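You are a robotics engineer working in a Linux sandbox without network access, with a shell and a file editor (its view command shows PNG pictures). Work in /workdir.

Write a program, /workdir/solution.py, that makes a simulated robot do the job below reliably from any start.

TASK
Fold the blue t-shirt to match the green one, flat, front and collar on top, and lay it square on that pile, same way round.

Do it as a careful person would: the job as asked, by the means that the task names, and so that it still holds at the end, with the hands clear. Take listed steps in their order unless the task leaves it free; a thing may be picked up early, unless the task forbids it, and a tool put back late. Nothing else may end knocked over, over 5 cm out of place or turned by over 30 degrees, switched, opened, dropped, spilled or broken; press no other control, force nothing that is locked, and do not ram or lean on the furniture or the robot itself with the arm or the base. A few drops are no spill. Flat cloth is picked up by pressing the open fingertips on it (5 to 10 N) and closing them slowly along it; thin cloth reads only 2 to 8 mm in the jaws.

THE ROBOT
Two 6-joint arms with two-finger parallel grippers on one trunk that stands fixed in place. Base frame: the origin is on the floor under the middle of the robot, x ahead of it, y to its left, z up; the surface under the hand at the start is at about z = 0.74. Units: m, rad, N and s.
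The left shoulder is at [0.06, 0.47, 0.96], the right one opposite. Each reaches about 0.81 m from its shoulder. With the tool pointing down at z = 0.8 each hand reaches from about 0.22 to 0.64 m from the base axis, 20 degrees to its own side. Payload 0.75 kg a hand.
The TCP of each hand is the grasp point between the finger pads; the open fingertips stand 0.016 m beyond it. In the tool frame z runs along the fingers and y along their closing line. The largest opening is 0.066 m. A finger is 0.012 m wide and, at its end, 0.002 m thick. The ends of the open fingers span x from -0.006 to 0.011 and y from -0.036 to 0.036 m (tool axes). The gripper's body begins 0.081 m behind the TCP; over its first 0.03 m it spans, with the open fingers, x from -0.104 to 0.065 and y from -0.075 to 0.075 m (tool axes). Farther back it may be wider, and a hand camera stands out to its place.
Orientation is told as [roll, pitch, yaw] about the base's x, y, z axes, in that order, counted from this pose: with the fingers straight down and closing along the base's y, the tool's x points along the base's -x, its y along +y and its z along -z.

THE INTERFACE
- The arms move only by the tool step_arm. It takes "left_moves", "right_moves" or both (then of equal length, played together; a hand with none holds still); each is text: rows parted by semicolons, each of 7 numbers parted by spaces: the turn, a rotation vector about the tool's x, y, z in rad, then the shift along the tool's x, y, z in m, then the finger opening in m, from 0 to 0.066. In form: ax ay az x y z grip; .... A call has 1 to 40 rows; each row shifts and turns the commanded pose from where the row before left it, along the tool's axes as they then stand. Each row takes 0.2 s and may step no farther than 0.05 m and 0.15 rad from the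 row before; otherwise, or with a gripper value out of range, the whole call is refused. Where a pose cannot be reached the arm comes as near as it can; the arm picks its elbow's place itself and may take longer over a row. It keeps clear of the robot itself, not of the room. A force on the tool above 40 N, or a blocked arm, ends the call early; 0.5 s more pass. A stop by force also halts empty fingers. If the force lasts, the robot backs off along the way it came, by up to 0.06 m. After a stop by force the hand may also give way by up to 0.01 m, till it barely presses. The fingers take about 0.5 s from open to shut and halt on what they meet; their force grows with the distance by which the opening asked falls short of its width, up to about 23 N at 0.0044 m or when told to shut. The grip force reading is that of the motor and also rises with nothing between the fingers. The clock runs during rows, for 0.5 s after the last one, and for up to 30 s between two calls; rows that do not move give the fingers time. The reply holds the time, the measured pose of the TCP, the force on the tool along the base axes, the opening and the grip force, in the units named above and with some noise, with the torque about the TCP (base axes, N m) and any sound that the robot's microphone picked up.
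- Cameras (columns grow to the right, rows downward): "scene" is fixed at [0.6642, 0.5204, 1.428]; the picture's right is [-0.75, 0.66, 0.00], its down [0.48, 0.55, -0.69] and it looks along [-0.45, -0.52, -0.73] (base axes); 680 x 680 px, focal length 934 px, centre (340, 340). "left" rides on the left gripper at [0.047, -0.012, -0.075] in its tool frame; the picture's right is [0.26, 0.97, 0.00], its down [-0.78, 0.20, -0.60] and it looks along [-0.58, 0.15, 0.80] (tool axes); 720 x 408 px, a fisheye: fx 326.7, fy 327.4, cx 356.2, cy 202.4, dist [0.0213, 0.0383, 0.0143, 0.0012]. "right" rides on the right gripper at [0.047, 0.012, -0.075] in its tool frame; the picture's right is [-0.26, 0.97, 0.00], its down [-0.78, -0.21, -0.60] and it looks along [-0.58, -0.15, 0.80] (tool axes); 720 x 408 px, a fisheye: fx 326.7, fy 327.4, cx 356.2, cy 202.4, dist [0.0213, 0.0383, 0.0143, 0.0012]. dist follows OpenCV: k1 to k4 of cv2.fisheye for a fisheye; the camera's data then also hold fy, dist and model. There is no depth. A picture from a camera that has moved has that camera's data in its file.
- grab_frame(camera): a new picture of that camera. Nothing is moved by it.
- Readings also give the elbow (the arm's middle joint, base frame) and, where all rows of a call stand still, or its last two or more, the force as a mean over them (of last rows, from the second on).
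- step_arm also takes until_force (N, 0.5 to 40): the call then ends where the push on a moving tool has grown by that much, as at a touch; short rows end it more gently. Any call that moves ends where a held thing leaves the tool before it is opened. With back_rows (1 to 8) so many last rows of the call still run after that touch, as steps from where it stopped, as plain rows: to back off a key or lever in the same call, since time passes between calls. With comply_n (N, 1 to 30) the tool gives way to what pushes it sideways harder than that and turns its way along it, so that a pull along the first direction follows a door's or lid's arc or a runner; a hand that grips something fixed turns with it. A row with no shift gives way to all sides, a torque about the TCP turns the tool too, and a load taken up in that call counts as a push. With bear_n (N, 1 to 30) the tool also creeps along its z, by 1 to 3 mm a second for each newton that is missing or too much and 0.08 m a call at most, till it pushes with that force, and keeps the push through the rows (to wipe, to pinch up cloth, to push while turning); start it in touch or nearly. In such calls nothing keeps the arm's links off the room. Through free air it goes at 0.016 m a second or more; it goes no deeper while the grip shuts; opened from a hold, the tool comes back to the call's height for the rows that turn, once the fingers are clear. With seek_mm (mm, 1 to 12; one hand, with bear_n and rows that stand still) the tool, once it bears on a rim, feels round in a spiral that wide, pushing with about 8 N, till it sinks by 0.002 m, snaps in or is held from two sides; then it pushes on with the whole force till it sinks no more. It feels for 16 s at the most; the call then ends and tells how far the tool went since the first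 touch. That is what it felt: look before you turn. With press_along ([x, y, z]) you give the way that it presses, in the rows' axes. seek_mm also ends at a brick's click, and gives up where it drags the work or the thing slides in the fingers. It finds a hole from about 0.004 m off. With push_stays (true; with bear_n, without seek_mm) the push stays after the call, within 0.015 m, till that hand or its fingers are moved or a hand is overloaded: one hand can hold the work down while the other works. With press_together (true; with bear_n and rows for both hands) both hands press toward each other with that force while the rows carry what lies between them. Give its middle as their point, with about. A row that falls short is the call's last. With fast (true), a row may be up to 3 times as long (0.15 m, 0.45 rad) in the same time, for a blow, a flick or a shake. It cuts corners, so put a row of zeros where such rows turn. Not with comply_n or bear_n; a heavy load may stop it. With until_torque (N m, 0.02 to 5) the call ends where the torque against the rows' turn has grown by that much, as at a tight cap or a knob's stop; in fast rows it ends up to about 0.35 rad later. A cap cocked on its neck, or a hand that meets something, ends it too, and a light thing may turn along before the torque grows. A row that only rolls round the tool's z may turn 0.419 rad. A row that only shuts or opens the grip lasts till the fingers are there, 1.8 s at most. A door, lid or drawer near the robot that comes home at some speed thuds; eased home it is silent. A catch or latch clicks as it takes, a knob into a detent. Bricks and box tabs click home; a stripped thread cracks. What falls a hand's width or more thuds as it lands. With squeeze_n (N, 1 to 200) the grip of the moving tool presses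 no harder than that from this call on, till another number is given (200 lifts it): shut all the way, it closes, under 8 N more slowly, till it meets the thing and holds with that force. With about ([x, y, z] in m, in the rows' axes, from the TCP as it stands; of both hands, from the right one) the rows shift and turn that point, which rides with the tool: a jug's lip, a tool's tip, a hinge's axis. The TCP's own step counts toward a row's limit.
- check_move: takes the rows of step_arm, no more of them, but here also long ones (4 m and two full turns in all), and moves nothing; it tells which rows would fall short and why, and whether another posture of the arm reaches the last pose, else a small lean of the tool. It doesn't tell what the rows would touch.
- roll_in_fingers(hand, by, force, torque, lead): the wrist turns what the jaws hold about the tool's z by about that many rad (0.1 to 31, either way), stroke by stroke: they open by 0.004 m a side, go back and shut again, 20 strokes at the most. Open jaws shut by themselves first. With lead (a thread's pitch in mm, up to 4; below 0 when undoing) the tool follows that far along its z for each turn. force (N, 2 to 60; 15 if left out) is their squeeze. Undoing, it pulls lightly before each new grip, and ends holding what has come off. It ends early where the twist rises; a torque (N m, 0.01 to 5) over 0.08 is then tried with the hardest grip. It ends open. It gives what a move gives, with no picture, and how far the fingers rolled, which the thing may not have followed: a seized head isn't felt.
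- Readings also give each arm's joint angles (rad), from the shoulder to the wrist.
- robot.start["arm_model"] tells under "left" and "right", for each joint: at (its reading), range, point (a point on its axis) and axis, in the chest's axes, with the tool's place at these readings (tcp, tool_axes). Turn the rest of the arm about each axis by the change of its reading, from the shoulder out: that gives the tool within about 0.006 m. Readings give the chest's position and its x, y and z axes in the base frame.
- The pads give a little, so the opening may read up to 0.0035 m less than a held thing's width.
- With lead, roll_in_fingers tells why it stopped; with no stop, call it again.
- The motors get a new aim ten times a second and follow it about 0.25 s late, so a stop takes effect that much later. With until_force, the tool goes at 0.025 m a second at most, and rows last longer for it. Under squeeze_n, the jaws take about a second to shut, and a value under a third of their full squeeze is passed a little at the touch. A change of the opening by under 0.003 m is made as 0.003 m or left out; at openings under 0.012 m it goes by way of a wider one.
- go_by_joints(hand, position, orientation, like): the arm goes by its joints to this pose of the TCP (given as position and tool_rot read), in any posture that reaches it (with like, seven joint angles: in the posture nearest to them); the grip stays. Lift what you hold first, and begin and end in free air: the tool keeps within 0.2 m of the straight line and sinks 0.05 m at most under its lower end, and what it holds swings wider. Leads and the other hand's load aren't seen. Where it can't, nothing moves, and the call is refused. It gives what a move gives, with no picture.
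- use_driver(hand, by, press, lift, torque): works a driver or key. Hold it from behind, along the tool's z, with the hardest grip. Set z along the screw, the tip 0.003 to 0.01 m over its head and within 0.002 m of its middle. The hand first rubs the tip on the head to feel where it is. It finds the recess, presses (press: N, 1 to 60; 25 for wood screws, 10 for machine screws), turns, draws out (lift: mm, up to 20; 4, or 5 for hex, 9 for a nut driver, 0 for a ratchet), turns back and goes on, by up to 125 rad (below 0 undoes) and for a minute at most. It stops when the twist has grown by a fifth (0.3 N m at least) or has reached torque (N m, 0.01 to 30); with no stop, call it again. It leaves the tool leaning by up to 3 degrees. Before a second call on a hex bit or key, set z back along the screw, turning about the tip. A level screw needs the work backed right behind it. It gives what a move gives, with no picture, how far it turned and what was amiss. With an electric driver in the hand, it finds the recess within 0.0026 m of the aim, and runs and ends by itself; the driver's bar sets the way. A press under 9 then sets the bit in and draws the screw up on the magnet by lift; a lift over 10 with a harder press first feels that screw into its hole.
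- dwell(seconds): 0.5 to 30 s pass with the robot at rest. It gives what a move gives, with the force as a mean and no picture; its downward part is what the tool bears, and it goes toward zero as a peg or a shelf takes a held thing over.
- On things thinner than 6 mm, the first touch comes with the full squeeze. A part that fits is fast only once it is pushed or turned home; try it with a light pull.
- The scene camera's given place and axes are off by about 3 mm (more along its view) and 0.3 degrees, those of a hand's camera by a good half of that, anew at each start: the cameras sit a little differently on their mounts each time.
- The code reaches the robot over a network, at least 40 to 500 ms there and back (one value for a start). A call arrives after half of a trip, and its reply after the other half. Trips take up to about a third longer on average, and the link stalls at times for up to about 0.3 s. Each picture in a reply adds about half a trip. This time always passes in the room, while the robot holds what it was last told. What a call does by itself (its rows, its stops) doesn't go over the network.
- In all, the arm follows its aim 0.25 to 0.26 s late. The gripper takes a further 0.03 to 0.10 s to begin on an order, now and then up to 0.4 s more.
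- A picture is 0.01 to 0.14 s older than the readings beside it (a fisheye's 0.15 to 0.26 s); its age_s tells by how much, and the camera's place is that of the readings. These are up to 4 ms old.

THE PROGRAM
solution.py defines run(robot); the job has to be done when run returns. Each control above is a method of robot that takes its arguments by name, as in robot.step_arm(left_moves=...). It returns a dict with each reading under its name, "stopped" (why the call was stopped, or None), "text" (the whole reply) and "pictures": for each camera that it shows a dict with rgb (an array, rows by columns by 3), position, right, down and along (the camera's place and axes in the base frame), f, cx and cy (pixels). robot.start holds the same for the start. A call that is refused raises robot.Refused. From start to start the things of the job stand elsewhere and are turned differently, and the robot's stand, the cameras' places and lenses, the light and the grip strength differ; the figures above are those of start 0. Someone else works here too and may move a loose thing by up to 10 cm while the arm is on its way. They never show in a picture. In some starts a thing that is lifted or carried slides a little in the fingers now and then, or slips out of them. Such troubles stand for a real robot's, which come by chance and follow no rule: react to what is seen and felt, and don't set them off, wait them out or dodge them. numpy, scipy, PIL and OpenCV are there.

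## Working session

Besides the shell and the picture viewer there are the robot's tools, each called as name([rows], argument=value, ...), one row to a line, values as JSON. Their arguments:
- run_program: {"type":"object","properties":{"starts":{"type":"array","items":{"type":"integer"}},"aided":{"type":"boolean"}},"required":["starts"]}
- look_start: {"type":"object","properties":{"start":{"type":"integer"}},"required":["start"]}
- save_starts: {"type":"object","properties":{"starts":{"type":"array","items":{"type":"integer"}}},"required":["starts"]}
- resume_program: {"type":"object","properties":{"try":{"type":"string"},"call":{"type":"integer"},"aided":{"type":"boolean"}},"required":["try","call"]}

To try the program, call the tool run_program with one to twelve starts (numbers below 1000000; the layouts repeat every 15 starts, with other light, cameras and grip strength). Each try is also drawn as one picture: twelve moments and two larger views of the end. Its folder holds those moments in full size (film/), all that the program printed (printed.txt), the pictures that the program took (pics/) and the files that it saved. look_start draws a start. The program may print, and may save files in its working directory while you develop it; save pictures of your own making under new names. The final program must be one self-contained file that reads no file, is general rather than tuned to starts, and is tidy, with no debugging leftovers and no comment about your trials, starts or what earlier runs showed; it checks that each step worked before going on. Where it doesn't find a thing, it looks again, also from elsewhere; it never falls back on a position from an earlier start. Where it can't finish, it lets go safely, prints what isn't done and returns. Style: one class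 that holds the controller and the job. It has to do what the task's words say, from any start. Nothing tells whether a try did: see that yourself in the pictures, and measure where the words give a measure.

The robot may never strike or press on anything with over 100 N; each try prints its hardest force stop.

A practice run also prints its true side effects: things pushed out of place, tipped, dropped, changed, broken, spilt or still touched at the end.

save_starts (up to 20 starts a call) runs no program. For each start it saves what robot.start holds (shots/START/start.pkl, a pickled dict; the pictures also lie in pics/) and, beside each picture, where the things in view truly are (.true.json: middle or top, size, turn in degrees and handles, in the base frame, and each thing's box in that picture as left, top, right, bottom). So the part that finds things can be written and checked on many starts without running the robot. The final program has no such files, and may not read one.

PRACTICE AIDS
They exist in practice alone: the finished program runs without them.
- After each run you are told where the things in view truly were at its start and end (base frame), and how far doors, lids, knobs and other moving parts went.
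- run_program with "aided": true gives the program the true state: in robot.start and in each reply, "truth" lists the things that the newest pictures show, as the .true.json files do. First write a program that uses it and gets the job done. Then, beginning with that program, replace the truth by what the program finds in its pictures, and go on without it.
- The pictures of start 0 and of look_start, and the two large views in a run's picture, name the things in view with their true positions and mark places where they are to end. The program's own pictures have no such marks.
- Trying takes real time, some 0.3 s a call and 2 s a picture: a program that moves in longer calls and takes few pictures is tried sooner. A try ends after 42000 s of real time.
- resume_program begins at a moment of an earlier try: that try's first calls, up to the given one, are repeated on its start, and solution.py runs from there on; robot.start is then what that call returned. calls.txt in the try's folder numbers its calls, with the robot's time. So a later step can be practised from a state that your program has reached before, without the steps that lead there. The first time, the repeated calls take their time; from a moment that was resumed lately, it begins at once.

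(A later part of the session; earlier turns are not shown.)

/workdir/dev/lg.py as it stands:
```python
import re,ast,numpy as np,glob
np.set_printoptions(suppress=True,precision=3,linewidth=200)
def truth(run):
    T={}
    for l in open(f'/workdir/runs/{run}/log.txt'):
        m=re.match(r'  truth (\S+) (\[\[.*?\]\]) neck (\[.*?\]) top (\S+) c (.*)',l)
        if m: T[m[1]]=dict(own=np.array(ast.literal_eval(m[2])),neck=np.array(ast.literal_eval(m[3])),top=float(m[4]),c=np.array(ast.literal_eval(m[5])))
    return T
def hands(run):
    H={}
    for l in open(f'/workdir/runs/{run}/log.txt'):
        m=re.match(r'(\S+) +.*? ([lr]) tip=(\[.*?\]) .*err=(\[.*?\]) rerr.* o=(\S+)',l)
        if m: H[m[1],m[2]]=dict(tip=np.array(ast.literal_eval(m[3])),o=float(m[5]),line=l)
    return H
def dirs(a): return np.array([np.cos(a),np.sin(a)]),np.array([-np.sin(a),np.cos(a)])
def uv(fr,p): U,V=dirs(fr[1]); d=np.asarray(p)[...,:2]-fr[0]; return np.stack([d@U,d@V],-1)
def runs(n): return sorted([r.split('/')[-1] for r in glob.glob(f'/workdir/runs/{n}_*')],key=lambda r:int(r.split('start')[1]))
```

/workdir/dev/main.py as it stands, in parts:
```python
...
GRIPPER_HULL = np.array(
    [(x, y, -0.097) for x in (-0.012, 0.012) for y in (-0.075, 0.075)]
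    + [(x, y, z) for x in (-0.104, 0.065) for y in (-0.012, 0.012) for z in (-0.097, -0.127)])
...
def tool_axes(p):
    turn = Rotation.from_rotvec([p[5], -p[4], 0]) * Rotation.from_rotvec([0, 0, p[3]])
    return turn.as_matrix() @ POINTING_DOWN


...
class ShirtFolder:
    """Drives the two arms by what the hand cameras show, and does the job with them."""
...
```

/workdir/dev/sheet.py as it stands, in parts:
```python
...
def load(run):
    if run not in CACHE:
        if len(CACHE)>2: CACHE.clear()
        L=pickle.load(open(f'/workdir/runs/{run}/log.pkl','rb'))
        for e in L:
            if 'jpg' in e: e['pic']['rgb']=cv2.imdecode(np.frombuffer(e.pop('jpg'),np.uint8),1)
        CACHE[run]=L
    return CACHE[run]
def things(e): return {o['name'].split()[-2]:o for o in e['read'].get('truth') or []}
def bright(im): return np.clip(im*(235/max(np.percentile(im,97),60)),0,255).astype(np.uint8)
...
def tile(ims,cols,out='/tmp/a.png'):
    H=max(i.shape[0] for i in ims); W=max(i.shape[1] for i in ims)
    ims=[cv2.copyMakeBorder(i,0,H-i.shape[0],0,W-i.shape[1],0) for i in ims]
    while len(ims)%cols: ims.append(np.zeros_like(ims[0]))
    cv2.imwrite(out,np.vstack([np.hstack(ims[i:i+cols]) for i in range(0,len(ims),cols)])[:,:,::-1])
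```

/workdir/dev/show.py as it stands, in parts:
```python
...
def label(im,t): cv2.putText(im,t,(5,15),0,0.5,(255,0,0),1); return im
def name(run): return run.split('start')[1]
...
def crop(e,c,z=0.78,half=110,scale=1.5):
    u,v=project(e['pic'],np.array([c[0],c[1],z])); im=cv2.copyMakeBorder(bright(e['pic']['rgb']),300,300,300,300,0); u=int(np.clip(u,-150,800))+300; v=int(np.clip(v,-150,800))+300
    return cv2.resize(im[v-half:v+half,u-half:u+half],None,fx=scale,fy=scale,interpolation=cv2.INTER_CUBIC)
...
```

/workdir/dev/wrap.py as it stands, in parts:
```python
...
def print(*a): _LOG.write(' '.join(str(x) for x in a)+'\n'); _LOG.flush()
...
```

View /tmp/a.png

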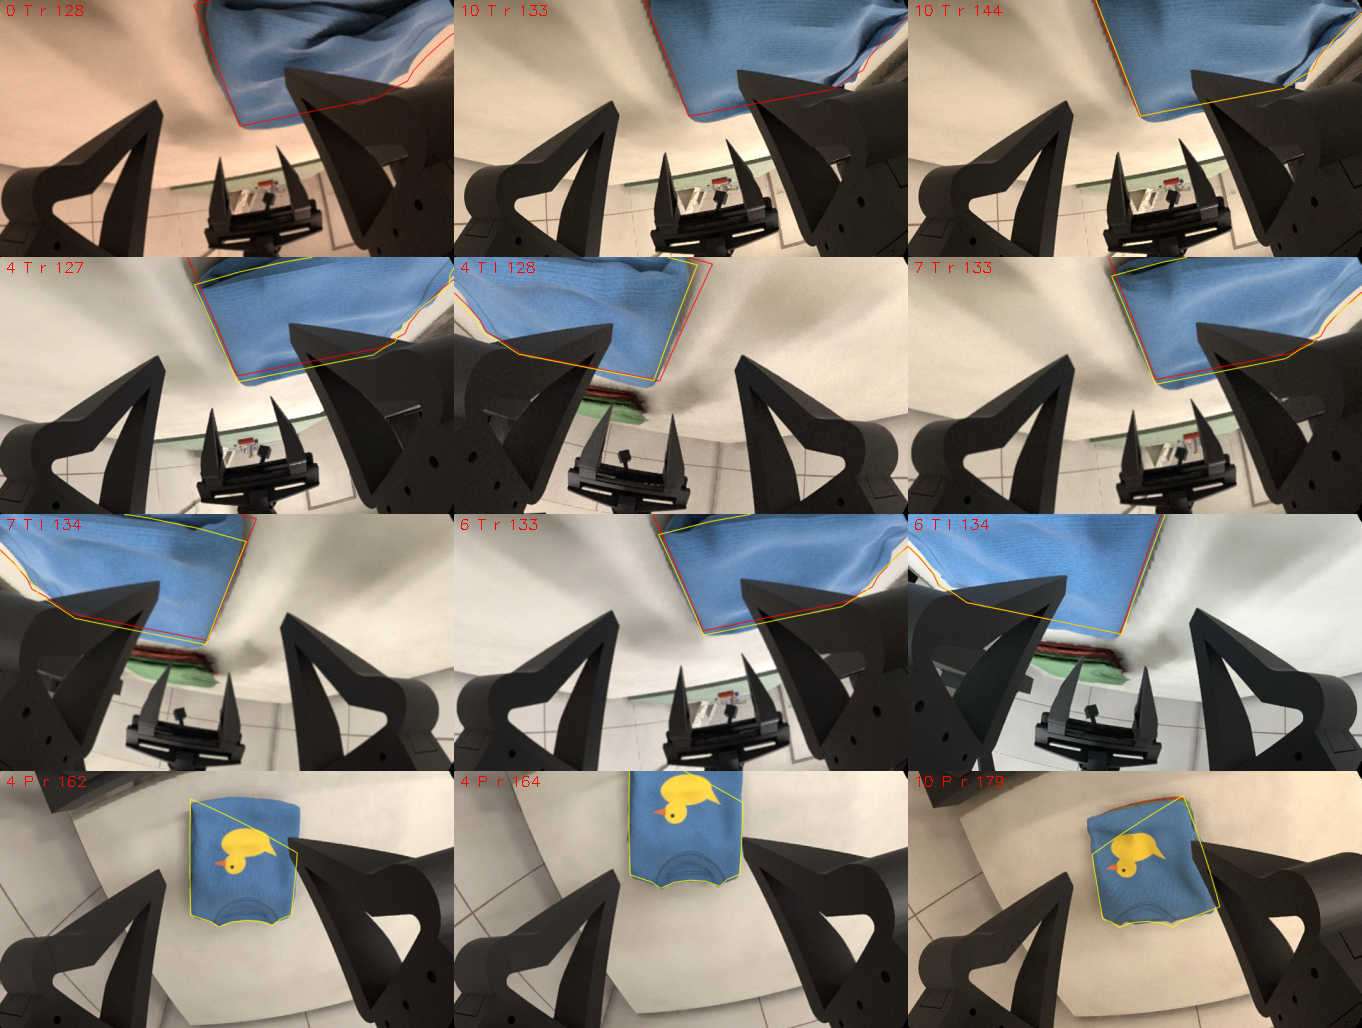

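```bash
cd /workdir/dev; python3 - <<'EOF'
from show import *
from lg import runs
np.set_printoptions(suppress=True,precision=3,linewidth=200)
for r in runs('015'):
    seen=set()
    for e in load(r):
        if e['cam']=='scene': continue
        h=e['cam']; f=M.ShirtFolder.__new__(M.ShirtFolder); f.reply=e['last']; p=e['sent'][h]
        H=p[:3]+M.GRIPPER_HULL@M.tool_axes(p).T; H=H[H[:,2]<0.87]
        short='out of reach' in e['last']['text']
        if len(H) and (H[:,0].min()<0.205 or short) and ('press' in e['tag'] or short) and e['last']['time_s'] not in seen:
            seen.add(e['last']['time_s']); print(name(r),e['tag'],h,p[:3],np.degrees(p[3:6]).round(),'hull',H[H[:,0].argmin()],'SHORT'*short, e['last'][h+'_ft_force'])
EOF
grep -E "Hpress|Hshut" ../runs/015_start{0,2,5,6,7,10,12,13,14}/log.txt | cut -c17-190; grep -E "^  H|shift H|SHORT" ../runs/015_start3/log.txt | cut -c1-170 | head -20
```

```text
0 Hpress left [0.276 0.098 0.735] [-86.   4. -35.] hull [0.195 0.157 0.806]  [-7.7, 20.1, 24.2]
1 Hpress left [0.266 0.074 0.777] [-93.   9. -36.] hull [0.177 0.121 0.848] SHORT [-0.4, -0.6, 1.6]
1 H left [0.265 0.075 0.775] [-93.   9. -37.] hull [0.175 0.124 0.845] SHORT [-0.8, -1.1, 2.0]
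1 Hpress left [0.262 0.072 0.779] [-92.   7. -35.] hull [0.176 0.117 0.855] SHORT [0.3, -0.2, 1.8]
1 H left [0.261 0.074 0.777] [-92.   7. -35.] hull [0.174 0.119 0.853] SHORT [0.5, 0.1, 1.3]
1 Hpress left [0.263 0.075 0.775] [-92.   7. -34.] hull [0.177 0.12  0.851] SHORT [0.9, -0.2, 0.2]
1 H left [0.262 0.078 0.773] [-92.   7. -35.] hull [0.175 0.123 0.847] SHORT [0.4, -1.2, 0.8]
2 Rpress left [0.27  0.006 0.728] [-67.   4.   3.] hull [ 0.19  -0.017  0.819]  [0.1, -0.4, 9.7]
2 Lpress right [0.299 0.156 0.726] [45. 23. 18.] hull [0.202 0.086 0.804]  [-2.8, -9.5, 9.7]
2 Hpress left [0.254 0.067 0.734] [-92.   1. -35.] hull [0.178 0.115 0.818]  [-2.3, 3.3, 6.8]
3 Rpress left [0.248 0.054 0.734] [-53.   2.   5.] hull [0.178 0.01  0.825]  [-2.4, 5.9, 7.7]
3 Lpress right [0.282 0.157 0.724] [51. 20. 19.] hull [0.185 0.164 0.8  ]  [-3.0, -8.8, 10.2]
3 Hpress left [0.251 0.076 0.778] [-93.   1. -36.] hull [0.173 0.126 0.859] SHORT [0.6, -0.3, 1.4]
3 Hpress left [0.241 0.089 0.775] [-92.   0. -35.] hull [0.166 0.137 0.86 ] SHORT [1.3, -0.1, 2.3]
3 Hpress left [0.245 0.092 0.775] [-93.   0. -34.] hull [0.169 0.14  0.86 ] SHORT [1.0, -1.2, 2.3]
4 Lpress right [0.29  0.163 0.735] [39. 20. 21.] hull [0.195 0.093 0.815]  [-2.3, -8.6, 7.8]
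4 Hpress left [0.26  0.087 0.735] [-91.   2. -34.] hull [0.181 0.131 0.818]  [-4.8, 12.9, 18.0]
5 Rpress left [ 0.289 -0.168  0.734] [-49.  25. -23.] hull [ 0.188 -0.173  0.804]  [-4.6, 15.1, 11.0]
5 Hpress left [0.254 0.048 0.736] [-93.   1. -35.] hull [0.178 0.096 0.819]  [-1.4, 2.5, 5.8]
6 Rpress left [ 0.261 -0.041  0.731] [-45.   2.   0.] hull [ 0.196 -0.086  0.826]  [-0.4, 2.9, 9.7]
6 Lpress right [0.285 0.139 0.727] [39. 20. 16.] hull [0.19  0.076 0.814]  [-2.9, -9.4, 10.4]
6 Hpress left [0.264 0.084 0.736] [-93.   1. -35.] hull [0.186 0.133 0.818]  [-1.5, 2.4, 7.5]
7 Lpress right [0.298 0.166 0.73 ] [48. 21. 23.] hull [0.202 0.172 0.807]  [-2.7, -9.5, 10.5]
7 Hpress left [0.288 0.09  0.735] [-77.   7. -35.] hull [0.201 0.137 0.809]  [-5.8, 10.4, 17.0]
10 Rpress left [0.256 0.093 0.734] [-67.   2.   1.] hull [0.179 0.072 0.828]  [0.8, 0.9, 7.9]
10 Lpress right [0.296 0.167 0.73 ] [47. 19. 23.] hull [0.202 0.173 0.809]  [-2.7, -8.8, 9.0]
10 Hpress left [0.261 0.076 0.739] [-92.   2. -34.] hull [0.182 0.123 0.821]  [-4.1, 13.2, 17.5]
12 Hpress left [0.262 0.085 0.741] [-85.   2. -36.] hull [0.183 0.146 0.814]  [-2.9, 8.8, 13.5]
13 Rpress left [0.227 0.086 0.731] [-38. -10.   8.] hull [0.186 0.102 0.84 ]  [-0.6, 3.3, 19.9]
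13 Lpress right [0.291 0.15  0.725] [43. 20. 17.] hull [0.198 0.082 0.811]  [-5.7, -13.2, 12.6]
13 Hpress left [0.266 0.077 0.74 ] [-90.   2. -37.] hull [0.188 0.124 0.822]  [-2.7, 4.2, 11.0]
14 Rpress left [ 0.28  -0.112  0.725] [-42.  10.  -7.] hull [ 0.202 -0.062  0.835]  [-3.4, 6.2, 11.8]
14 Lpress right [0.299 0.167 0.728] [51. 21. 25.] hull [0.201 0.166 0.802]  [-1.0, -7.6, 9.1]
14 Hpress left [0.265 0.099 0.729] [-88.   2. -33.] hull [0.186 0.159 0.802]  [-3.3, 4.2, 14.4]
t0/log.txt:  Hpress     c=78 t=75.7 w=1091 l tip=[0.278, 0.09, 0.748] rot=[-89, 4, -36] err=[5, 0, 11] F=[-7.7, 20.1, 24.2] o=0.047
t0/log.txt:  Hpress     c=78 t=75.7 w=1091 r tip=[0.279, -0.049, 0.748] rot=[92, 1, 37] err=[3, 4, 11] F=[-2.6, -3.5, 9.7] o=0.0455
t0/log.txt:  Hshut      c=82 t=78.3 w=1193 l tip=[0.279, 0.088, 0.749] rot=[-90, 3, -37] err=[1, 1, 1] F=[1.4, -0.8, 3.4] o=0.0053
t0/log.txt:  Hshut      c=82 t=78.3 w=1193 r tip=[0.281, -0.048, 0.75] rot=[92, 1, 38] err=[0, 0, 0] F=[1.7, 1.1, 3.1] o=0.0045
t2/log.txt:  Hpress     c=78 t=90.4 w=1427 l tip=[0.277, 0.068, 0.744] rot=[-87, 4, -36] err=[6, -1, 7] F=[-2.3, 3.3, 6.8] o=0.0459
t2/log.txt:  Hpress     c=78 t=90.4 w=1427 r tip=[0.28, -0.063, 0.748] rot=[94, 0, 37] err=[3, 3, 11] F=[-3.3, -4.5, 9.2] o=0.0462
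t2/log.txt:  Hshut      c=81 t=96.7 w=1626 l tip=[0.279, 0.066, 0.745] rot=[-87, 4, -36] err=[7, -3, 8] F=[-0.3, 3.0, 6.9] o=0.0044
t2/log.txt:  Hshut      c=81 t=96.7 w=1626 r tip=[0.282, -0.06, 0.749] rot=[93, 1, 38] err=[4, 6, 12] F=[-0.5, -3.1, 8.9] o=0.0033
t5/log.txt:  Hpress     c=84 t=98.5 w=1429 l tip=[0.268, 0.044, 0.745] rot=[-90, 3, -36] err=[3, -1, 8] F=[-1.4, 2.5, 5.8] o=0.0461
t5/log.txt:  Hpress     c=84 t=98.5 w=1429 r tip=[0.279, -0.094, 0.75] rot=[91, 2, 37] err=[4, 5, 13] F=[-3.3, -4.4, 12.4] o=0.0461
t5/log.txt:  Hshut      c=87 t=100.6 w=1493 l tip=[0.267, 0.042, 0.745] rot=[-90, 2, -37] err=[3, -3, 8] F=[-0.9, 2.8, 6.7] o=0.0029
t5/log.txt:  Hshut      c=87 t=100.6 w=1493 r tip=[0.282, -0.093, 0.751] rot=[90, 3, 37] err=[6, 6, 14] F=[-1.9, -2.5, 11.8] o=0.0055
t6/log.txt:  Hpress     c=84 t=132.3 w=1792 l tip=[0.276, 0.077, 0.747] rot=[-91, 2, -37] err=[5, -4, 10] F=[-1.5, 2.4, 7.5] o=0.0458
t6/log.txt:  Hpress     c=84 t=132.3 w=1792 r tip=[0.278, -0.032, 0.749] rot=[90, 3, 38] err=[4, 5, 12] F=[-2.0, -2.5, 7.9] o=0.0455
t6/log.txt:  Hshut      c=87 t=136.1 w=1898 l tip=[0.277, 0.076, 0.748] rot=[-90, 2, -37] err=[5, -5, 11] F=[-1.4, 2.2, 8.6] o=0.0024
t6/log.txt:  Hshut      c=87 t=136.1 w=1898 r tip=[0.278, -0.031, 0.75] rot=[90, 3, 38] err=[5, 7, 13] F=[-0.8, -2.3, 8.5] o=0.0046
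t7/log.txt:  Hpress     c=84 t=87.8 w=1240 l tip=[0.273, 0.078, 0.748] rot=[-88, 4, -37] err=[3, -1, 11] F=[-5.8, 10.4, 17.0] o=0.0466
t7/log.txt:  Hpress     c=84 t=87.8 w=1240 r tip=[0.283, -0.06, 0.749] rot=[94, 0, 37] err=[4, 4, 12] F=[-2.3, -4.5, 10.2] o=0.0455
t7/log.txt:  Hshut      c=87 t=89.5 w=1305 l tip=[0.275, 0.075, 0.749] rot=[-87, 5, -37] err=[5, -4, 12] F=[-2.3, 2.9, 10.7] o=0.0037
t7/log.txt:  Hshut      c=87 t=89.5 w=1305 r tip=[0.286, -0.059, 0.75] rot=[93, 0, 37] err=[6, 5, 13] F=[-1.8, -1.8, 10.2] o=0.0044
t10/log.txt:  Hpress     c=84 t=84.3 w=1142 l tip=[0.278, 0.057, 0.745] rot=[-88, 4, -37] err=[6, -2, 8] F=[-4.1, 13.2, 17.5] o=0.0469
t10/log.txt:  Hpress     c=84 t=84.3 w=1142 r tip=[0.282, -0.035, 0.748] rot=[92, 0, 37] err=[0, 3, 11] F=[-1.5, -2.8, 5.3] o=0.0457
t10/log.txt:  Hshut      c=87 t=86.0 w=1201 l tip=[0.277, 0.054, 0.745] rot=[-88, 4, -37] err=[5, -4, 8] F=[-2.9, 2.1, 11.0] o=0.0041
t10/log.txt:  Hshut      c=87 t=86.0 w=1201 r tip=[0.283, -0.034, 0.748] rot=[92, 1, 37] err=[1, 4, 11] F=[-1.5, -3.6, 5.7] o=0.0049
t12/log.txt:  Hpress     c=78 t=87.9 w=1250 l tip=[0.278, 0.081, 0.744] rot=[-88, 4, -36] err=[5, 0, 7] F=[-2.9, 8.8, 13.5] o=0.0462
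t12/log.txt:  Hpress     c=78 t=87.9 w=1250 r tip=[0.275, -0.041, 0.745] rot=[92, 1, 36] err=[2, 2, 8] F=[-2.4, -3.2, 3.6] o=0.0456
t12/log.txt:  Hshut      c=81 t=89.8 w=1322 l tip=[0.279, 0.078, 0.745] rot=[-88, 4, -37] err=[6, -3, 8] F=[-1.4, 2.1, 7.2] o=0.0032
t12/log.txt:  Hshut      c=81 t=89.8 w=1322 r tip=[0.275, -0.04, 0.745] rot=[92, 1, 37] err=[3, 3, 8] F=[-1.1, -2.7, 4.2] o=0.0032
t13/log.txt:  Hpress     c=78 t=101.9 w=1530 l tip=[0.272, 0.078, 0.744] rot=[-90, 3, -36] err=[7, -1, 7] F=[-2.7, 4.2, 11.0] o=0.046
t13/log.txt:  Hpress     c=78 t=101.9 w=1530 r tip=[0.274, -0.054, 0.75] rot=[91, 2, 37] err=[3, 4, 13] F=[-2.1, -4.0, 10.1] o=0.0458
t13/log.txt:  Hshut      c=81 t=104.0 w=1589 l tip=[0.274, 0.076, 0.745] rot=[-90, 3, -37] err=[9, -2, 8] F=[-1.0, 2.4, 10.4] o=0.0046
t13/log.txt:  Hshut      c=81 t=104.0 w=1589 r tip=[0.276, -0.052, 0.751] rot=[90, 2, 38] err=[5, 6, 14] F=[-1.4, -1.0, 8.9] o=0.0044
t14/log.txt:  Hpress     c=84 t=98.5 w=1389 l tip=[0.28, 0.09, 0.75] rot=[-89, 4, -37] err=[8, -4, 13] F=[-3.3, 4.2, 14.4] o=0.0455
t14/log.txt:  Hpress     c=84 t=98.5 w=1389 r tip=[0.277, -0.049, 0.748] rot=[92, 1, 37] err=[4, 5, 11] F=[-3.1, -4.5, 10.4] o=0.0458
t14/log.txt:  Hshut      c=87 t=100.5 w=1457 l tip=[0.281, 0.087, 0.751] rot=[-89, 4, -38] err=[9, -6, 14] F=[-0.6, 3.6, 14.1] o=0.0043
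t14/log.txt:  Hshut      c=87 t=100.5 w=1457 r tip=[0.279, -0.047, 0.75] rot=[92, 2, 38] err=[6, 6, 13] F=[-0.7, -0.3, 6.4] o=0.0041
  shift H left [  0. -11.]
  shift H right [-0.  3.]
SHORT H 84 ["left hand out of reach, approached as far as the arm can: row 4 (row 4: the arm would meet the robot's body; short by 0.009 m and 0.017 rad)"]
  Hpress     c=84 t=91.1 w=1400 l tip=[0.271, 0.063, 0.778] rot=[-89, 4, -38] err=[0, 0, 0] F=[0.6, -0.3, 1.4] o=0.0461
  Hpress     c=84 t=91.1 w=1400 r tip=[0.279, -0.046, 0.771] rot=[92, 1, 37] err=[0, 0, 0] F=[0.4, 0.3, 1.8] o=0.0461
  Hshut      c=87 t=92.5 w=1416 l tip=[0.27, 0.064, 0.777] rot=[-89, 4, -37] err=[-1, 1, -2] F=[-0.4, 1.1, 1.2] o=0.0
  Hshut      c=87 t=92.5 w=1416 r tip=[0.28, -0.046, 0.77] rot=[92, 1, 37] err=[1, 0, -1] F=[0.2, 0.2, 0.6] o=0.0
  shift H left None
  Hdown      c=92 t=94.9 w=1441 l tip=[0.262, 0.067, 0.774] rot=[-88, 4, -38] err=[-3, 5, -16] F=[3.2, -4.0, -3.2] o=0.066
  Hdown      c=92 t=94.9 w=1441 r tip=[0.276, -0.051, 0.773] rot=[91, 0, 35] err=[-2, -5, -17] F=[2.0, 0.9, -2.7] o=0.066
  shift H left [-2. -0.]
  shift H right [0. 0.]
SHORT H 105 ["left hand out of reach, approached as far as the arm can: row 3 (row 3: the arm would meet the robot's body; short by 0.012 m and 0.0 rad)"]
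  Hpress     c=105 t=106.4 w=1482 l tip=[0.261, 0.076, 0.776] rot=[-88, 2, -36] err=[0, 0, 0] F=[1.3, -0.1, 2.3] o=0.0456
  Hpress     c=105 t=106.4 w=1482 r tip=[0.277, -0.053, 0.762] rot=[91, 1, 36] err=[0, 0, 0] F=[0.8, 1.1, 2.0] o=0.0461
  Hshut      c=108 t=107.9 w=1520 l tip=[0.261, 0.076, 0.775] rot=[-88, 3, -36] err=[0, 0, -1] F=[-0.2, -0.5, 1.7] o=0.0
  Hshut      c=108 t=107.9 w=1520 r tip=[0.276, -0.053, 0.76] rot=[91, 1, 36] err=[-1, -1, -2] F=[0.0, 0.1, 2.4] o=0.0017
  shift H left None
  Hdown      c=113 t=110.3 w=1585 l tip=[0.257, 0.082, 0.774] rot=[-88, 1, -34] err=[-8, 9, -16] F=[-0.9, 0.9, -2.4] o=0.066
  Hdown      c=113 t=110.3 w=1585 r tip=[0.276, -0.054, 0.76] rot=[91, 1, 36] err=[-1, -1, -2] F=[0.3, 0.1, 0.7] o=0.0017
```

```bash
cd /workdir/dev; python3 - <<'EOF'
from show import *
from lg import runs
np.set_printoptions(suppress=True,precision=3,linewidth=200)
for r in runs('015'):
    L=load(r); print(name(r),[(e['tag'],things(e)['blue']['top_z']) for e in L if 'fit' in e and 'blue' in things(e)][1:])
print(things(L[-1]) or [things(e) for e in L if 'fit' in e][-1])
print([things(e) for e in L if 'fit' in e][-1])
EOF
```

```text
0 [('cal', 0.748), ('R', 0.761), ('L', 0.77), ('H', 0.786), ('W', 0.78), ('W', 0.779), ('W', 0.779), ('P', 0.779), ('T', 0.779), ('T', 0.779), ('T', 0.779)]
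1 [('cal', 0.748), ('pre', 0.747), ('R', 0.767), ('L', 0.775), ('H', 0.775), ('H', 0.775), ('H', 0.775)]
2 [('cal', 0.748), ('R', 0.762), ('L', 0.771), ('H', 0.794), ('W', 0.783), ('W', 0.776), ('W', 0.776), ('P', 0.776), ('P', 0.776), ('P', 0.779), ('P', 0.78)]
3 [('cal', 0.748), ('pre', 0.749), ('R', 0.765), ('L', 0.778), ('H', 0.778), ('H', 0.778), ('H', 0.778)]
4 [('cal', 0.749), ('R', 0.764), ('L', 0.769), ('H', 0.78), ('W', 0.78), ('W', 0.775), ('W', 0.775), ('P', 0.775), ('T', 0.821), ('P', 0.82), ('P', 0.82)]
5 [('cal', 0.748), ('pre', 0.748), ('L', 0.777), ('R', 0.768), ('H', 0.784), ('W', 0.78), ('W', 0.78), ('W', 0.78), ('P', 0.78), ('P', 0.78), ('P', 0.779), ('P', 0.779)]
6 [('cal', 0.748), ('pre', 0.748), ('R', 0.765), ('L', 0.766), ('H', 0.782), ('W', 0.776), ('W', 0.774), ('W', 0.774), ('P', 0.774), ('T', 0.815), ('P', 0.815)]
7 [('cal', 0.748), ('pre', 0.748), ('R', 0.76), ('L', 0.77), ('H', 0.777), ('W', 0.775), ('W', 0.774), ('W', 0.774), ('P', 0.774), ('T', 0.817), ('P', 0.817)]
10 [('cal', 0.748), ('pre', 0.748), ('R', 0.768), ('L', 0.775), ('H', 0.785), ('W', 0.779), ('W', 0.776), ('W', 0.776), ('P', 0.776), ('T', 0.776), ('T', 0.825), ('P', 0.825)]
12 [('cal', 0.748), ('R', 0.768), ('L', 0.772), ('H', 0.787), ('W', 0.781), ('W', 0.778), ('W', 0.778), ('P', 0.778), ('T', 0.817), ('P', 0.818)]
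13 [('cal', 0.748), ('R', 0.766), ('L', 0.765), ('H', 0.775), ('W', 0.774), ('W', 0.774), ('W', 0.774), ('P', 0.774), ('T', 0.814), ('P', 0.814)]
14 [('cal', 0.751), ('pre', 0.751), ('R', 0.763), ('L', 0.773), ('H', 0.783), ('W', 0.778), ('W', 0.777), ('W', 0.777), ('P', 0.777), ('T', 0.813), ('P', 0.812)]
{'blue': {'name': 'blue t-shirt', 'centre': [0.429, -0.411, 0.793], 'corners': [[0.567, -0.355, 0.789], [0.366, -0.289, 0.8], [0.306, -0.463, 0.8], [0.5, -0.544, 0.788]], 'top_z': 0.812, 'own_corners': [[0.524, -0.374, 0.791], [0.49, -0.488, 0.79], [0.483, -0.403, 0.787], [0.455, -0.449, 0.799]], 'lies_open': 0.32, 'neck': [0.543, -0.452, 0.783]}, 'green': {'name': 'folded green t-shirt', 'centre': [0.451, -0.414, 0.771], 'size': [0.189, 0.229, 0.021], 'yaw': -108.0, 'tilt': 0, 'foot_top_z': [0.761, 0.782]}, 'red': {'name': 'folded red t-shirt', 'centre': [0.449, -0.414, 0.75], 'size': [0.189, 0.229, 0.021], 'yaw': -107.0, 'tilt': 0, 'foot_top_z': [0.738, 0.762]}}
{'blue': {'name': 'blue t-shirt', 'centre': [0.429, -0.411, 0.793], 'corners': [[0.567, -0.355, 0.789], [0.366, -0.289, 0.8], [0.306, -0.463, 0.8], [0.5, -0.544, 0.788]], 'top_z': 0.812, 'own_corners': [[0.524, -0.374, 0.791], [0.49, -0.488, 0.79], [0.483, -0.403, 0.787], [0.455, -0.449, 0.799]], 'lies_open': 0.32, 'neck': [0.543, -0.452, 0.783]}, 'green': {'name': 'folded green t-shirt', 'centre': [0.451, -0.414, 0.771], 'size': [0.189, 0.229, 0.021], 'yaw': -108.0, 'tilt': 0, 'foot_top_z': [0.761, 0.782]}, 'red': {'name': 'folded red t-shirt', 'centre': [0.449, -0.414, 0.75], 'size': [0.189, 0.229, 0.021], 'yaw': -107.0, 'tilt': 0, 'foot_top_z': [0.738, 0.762]}}
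```

View /workdir/runs/015_start12/film.png

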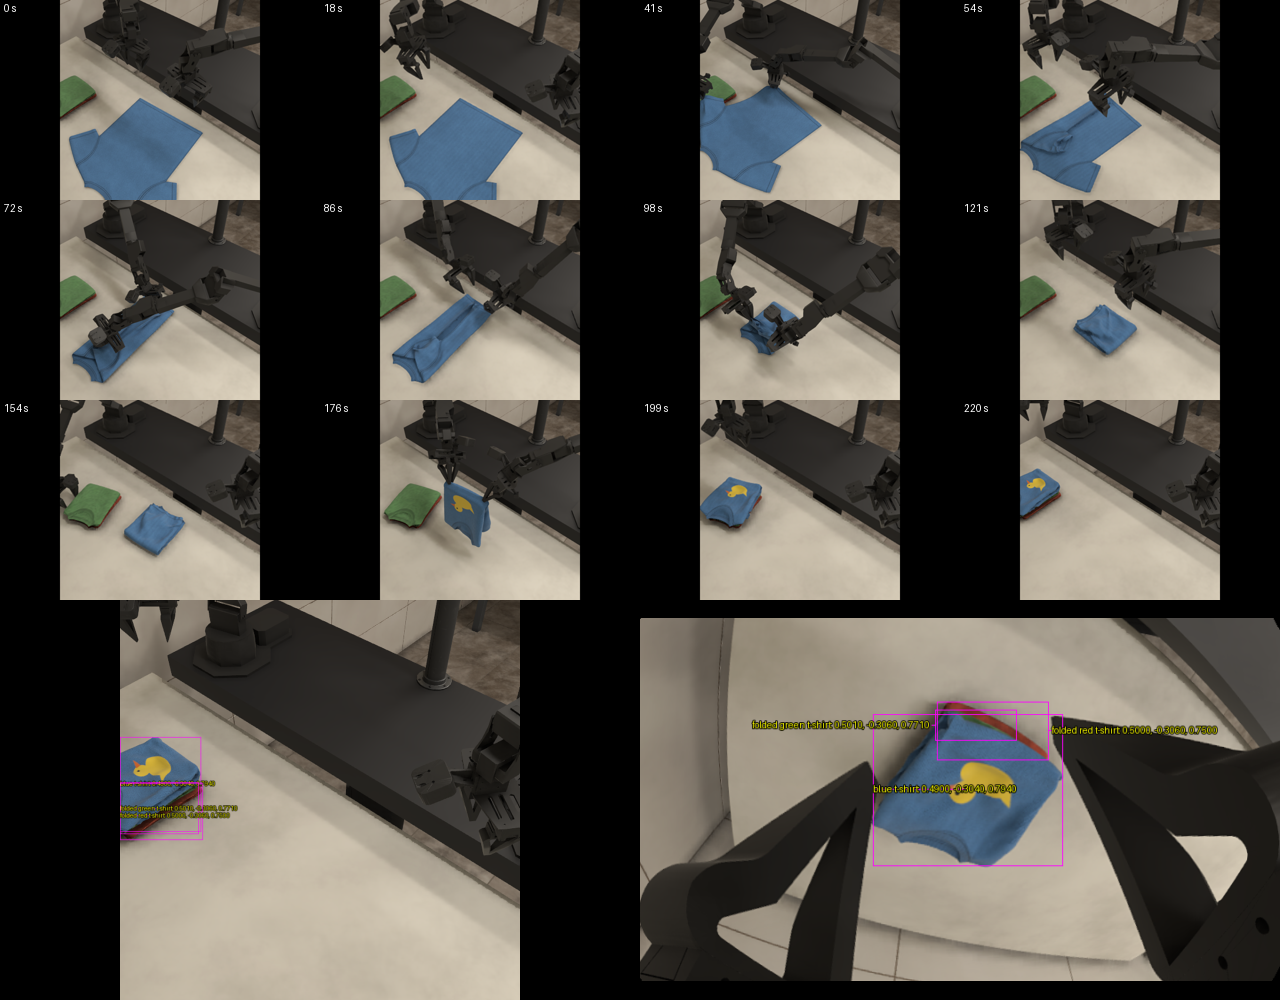

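```bash
cd /workdir/dev; python3 - <<'EOF'
from show import *
ims=[]
for k in (4,13,12,7):
    r=f'015_start{k}'; L=load(r); E=[e for e in L if e['tag']=='Theld' and e['cam']=='scene']
    for e,dz in zip(E[:2],(0.11,0.11)):
        c=(np.array(e['last']['left_position'])+e['last']['right_position'])/2
        ims.append(label(crop(e,c,c[2]-dz,half=150,scale=1.15),name(r)+e['tag']))
    E=[e for e in L if e['tag']=='Theld' and e['cam']!='scene']
    for e in E[2:4]: ims.append(label(cv2.resize(bright(e['pic']['rgb'])[:,156:564],(345,345),interpolation=cv2.INTER_AREA),e['cam']))
tile(ims,4)
EOF
```

```text
(no output)
```

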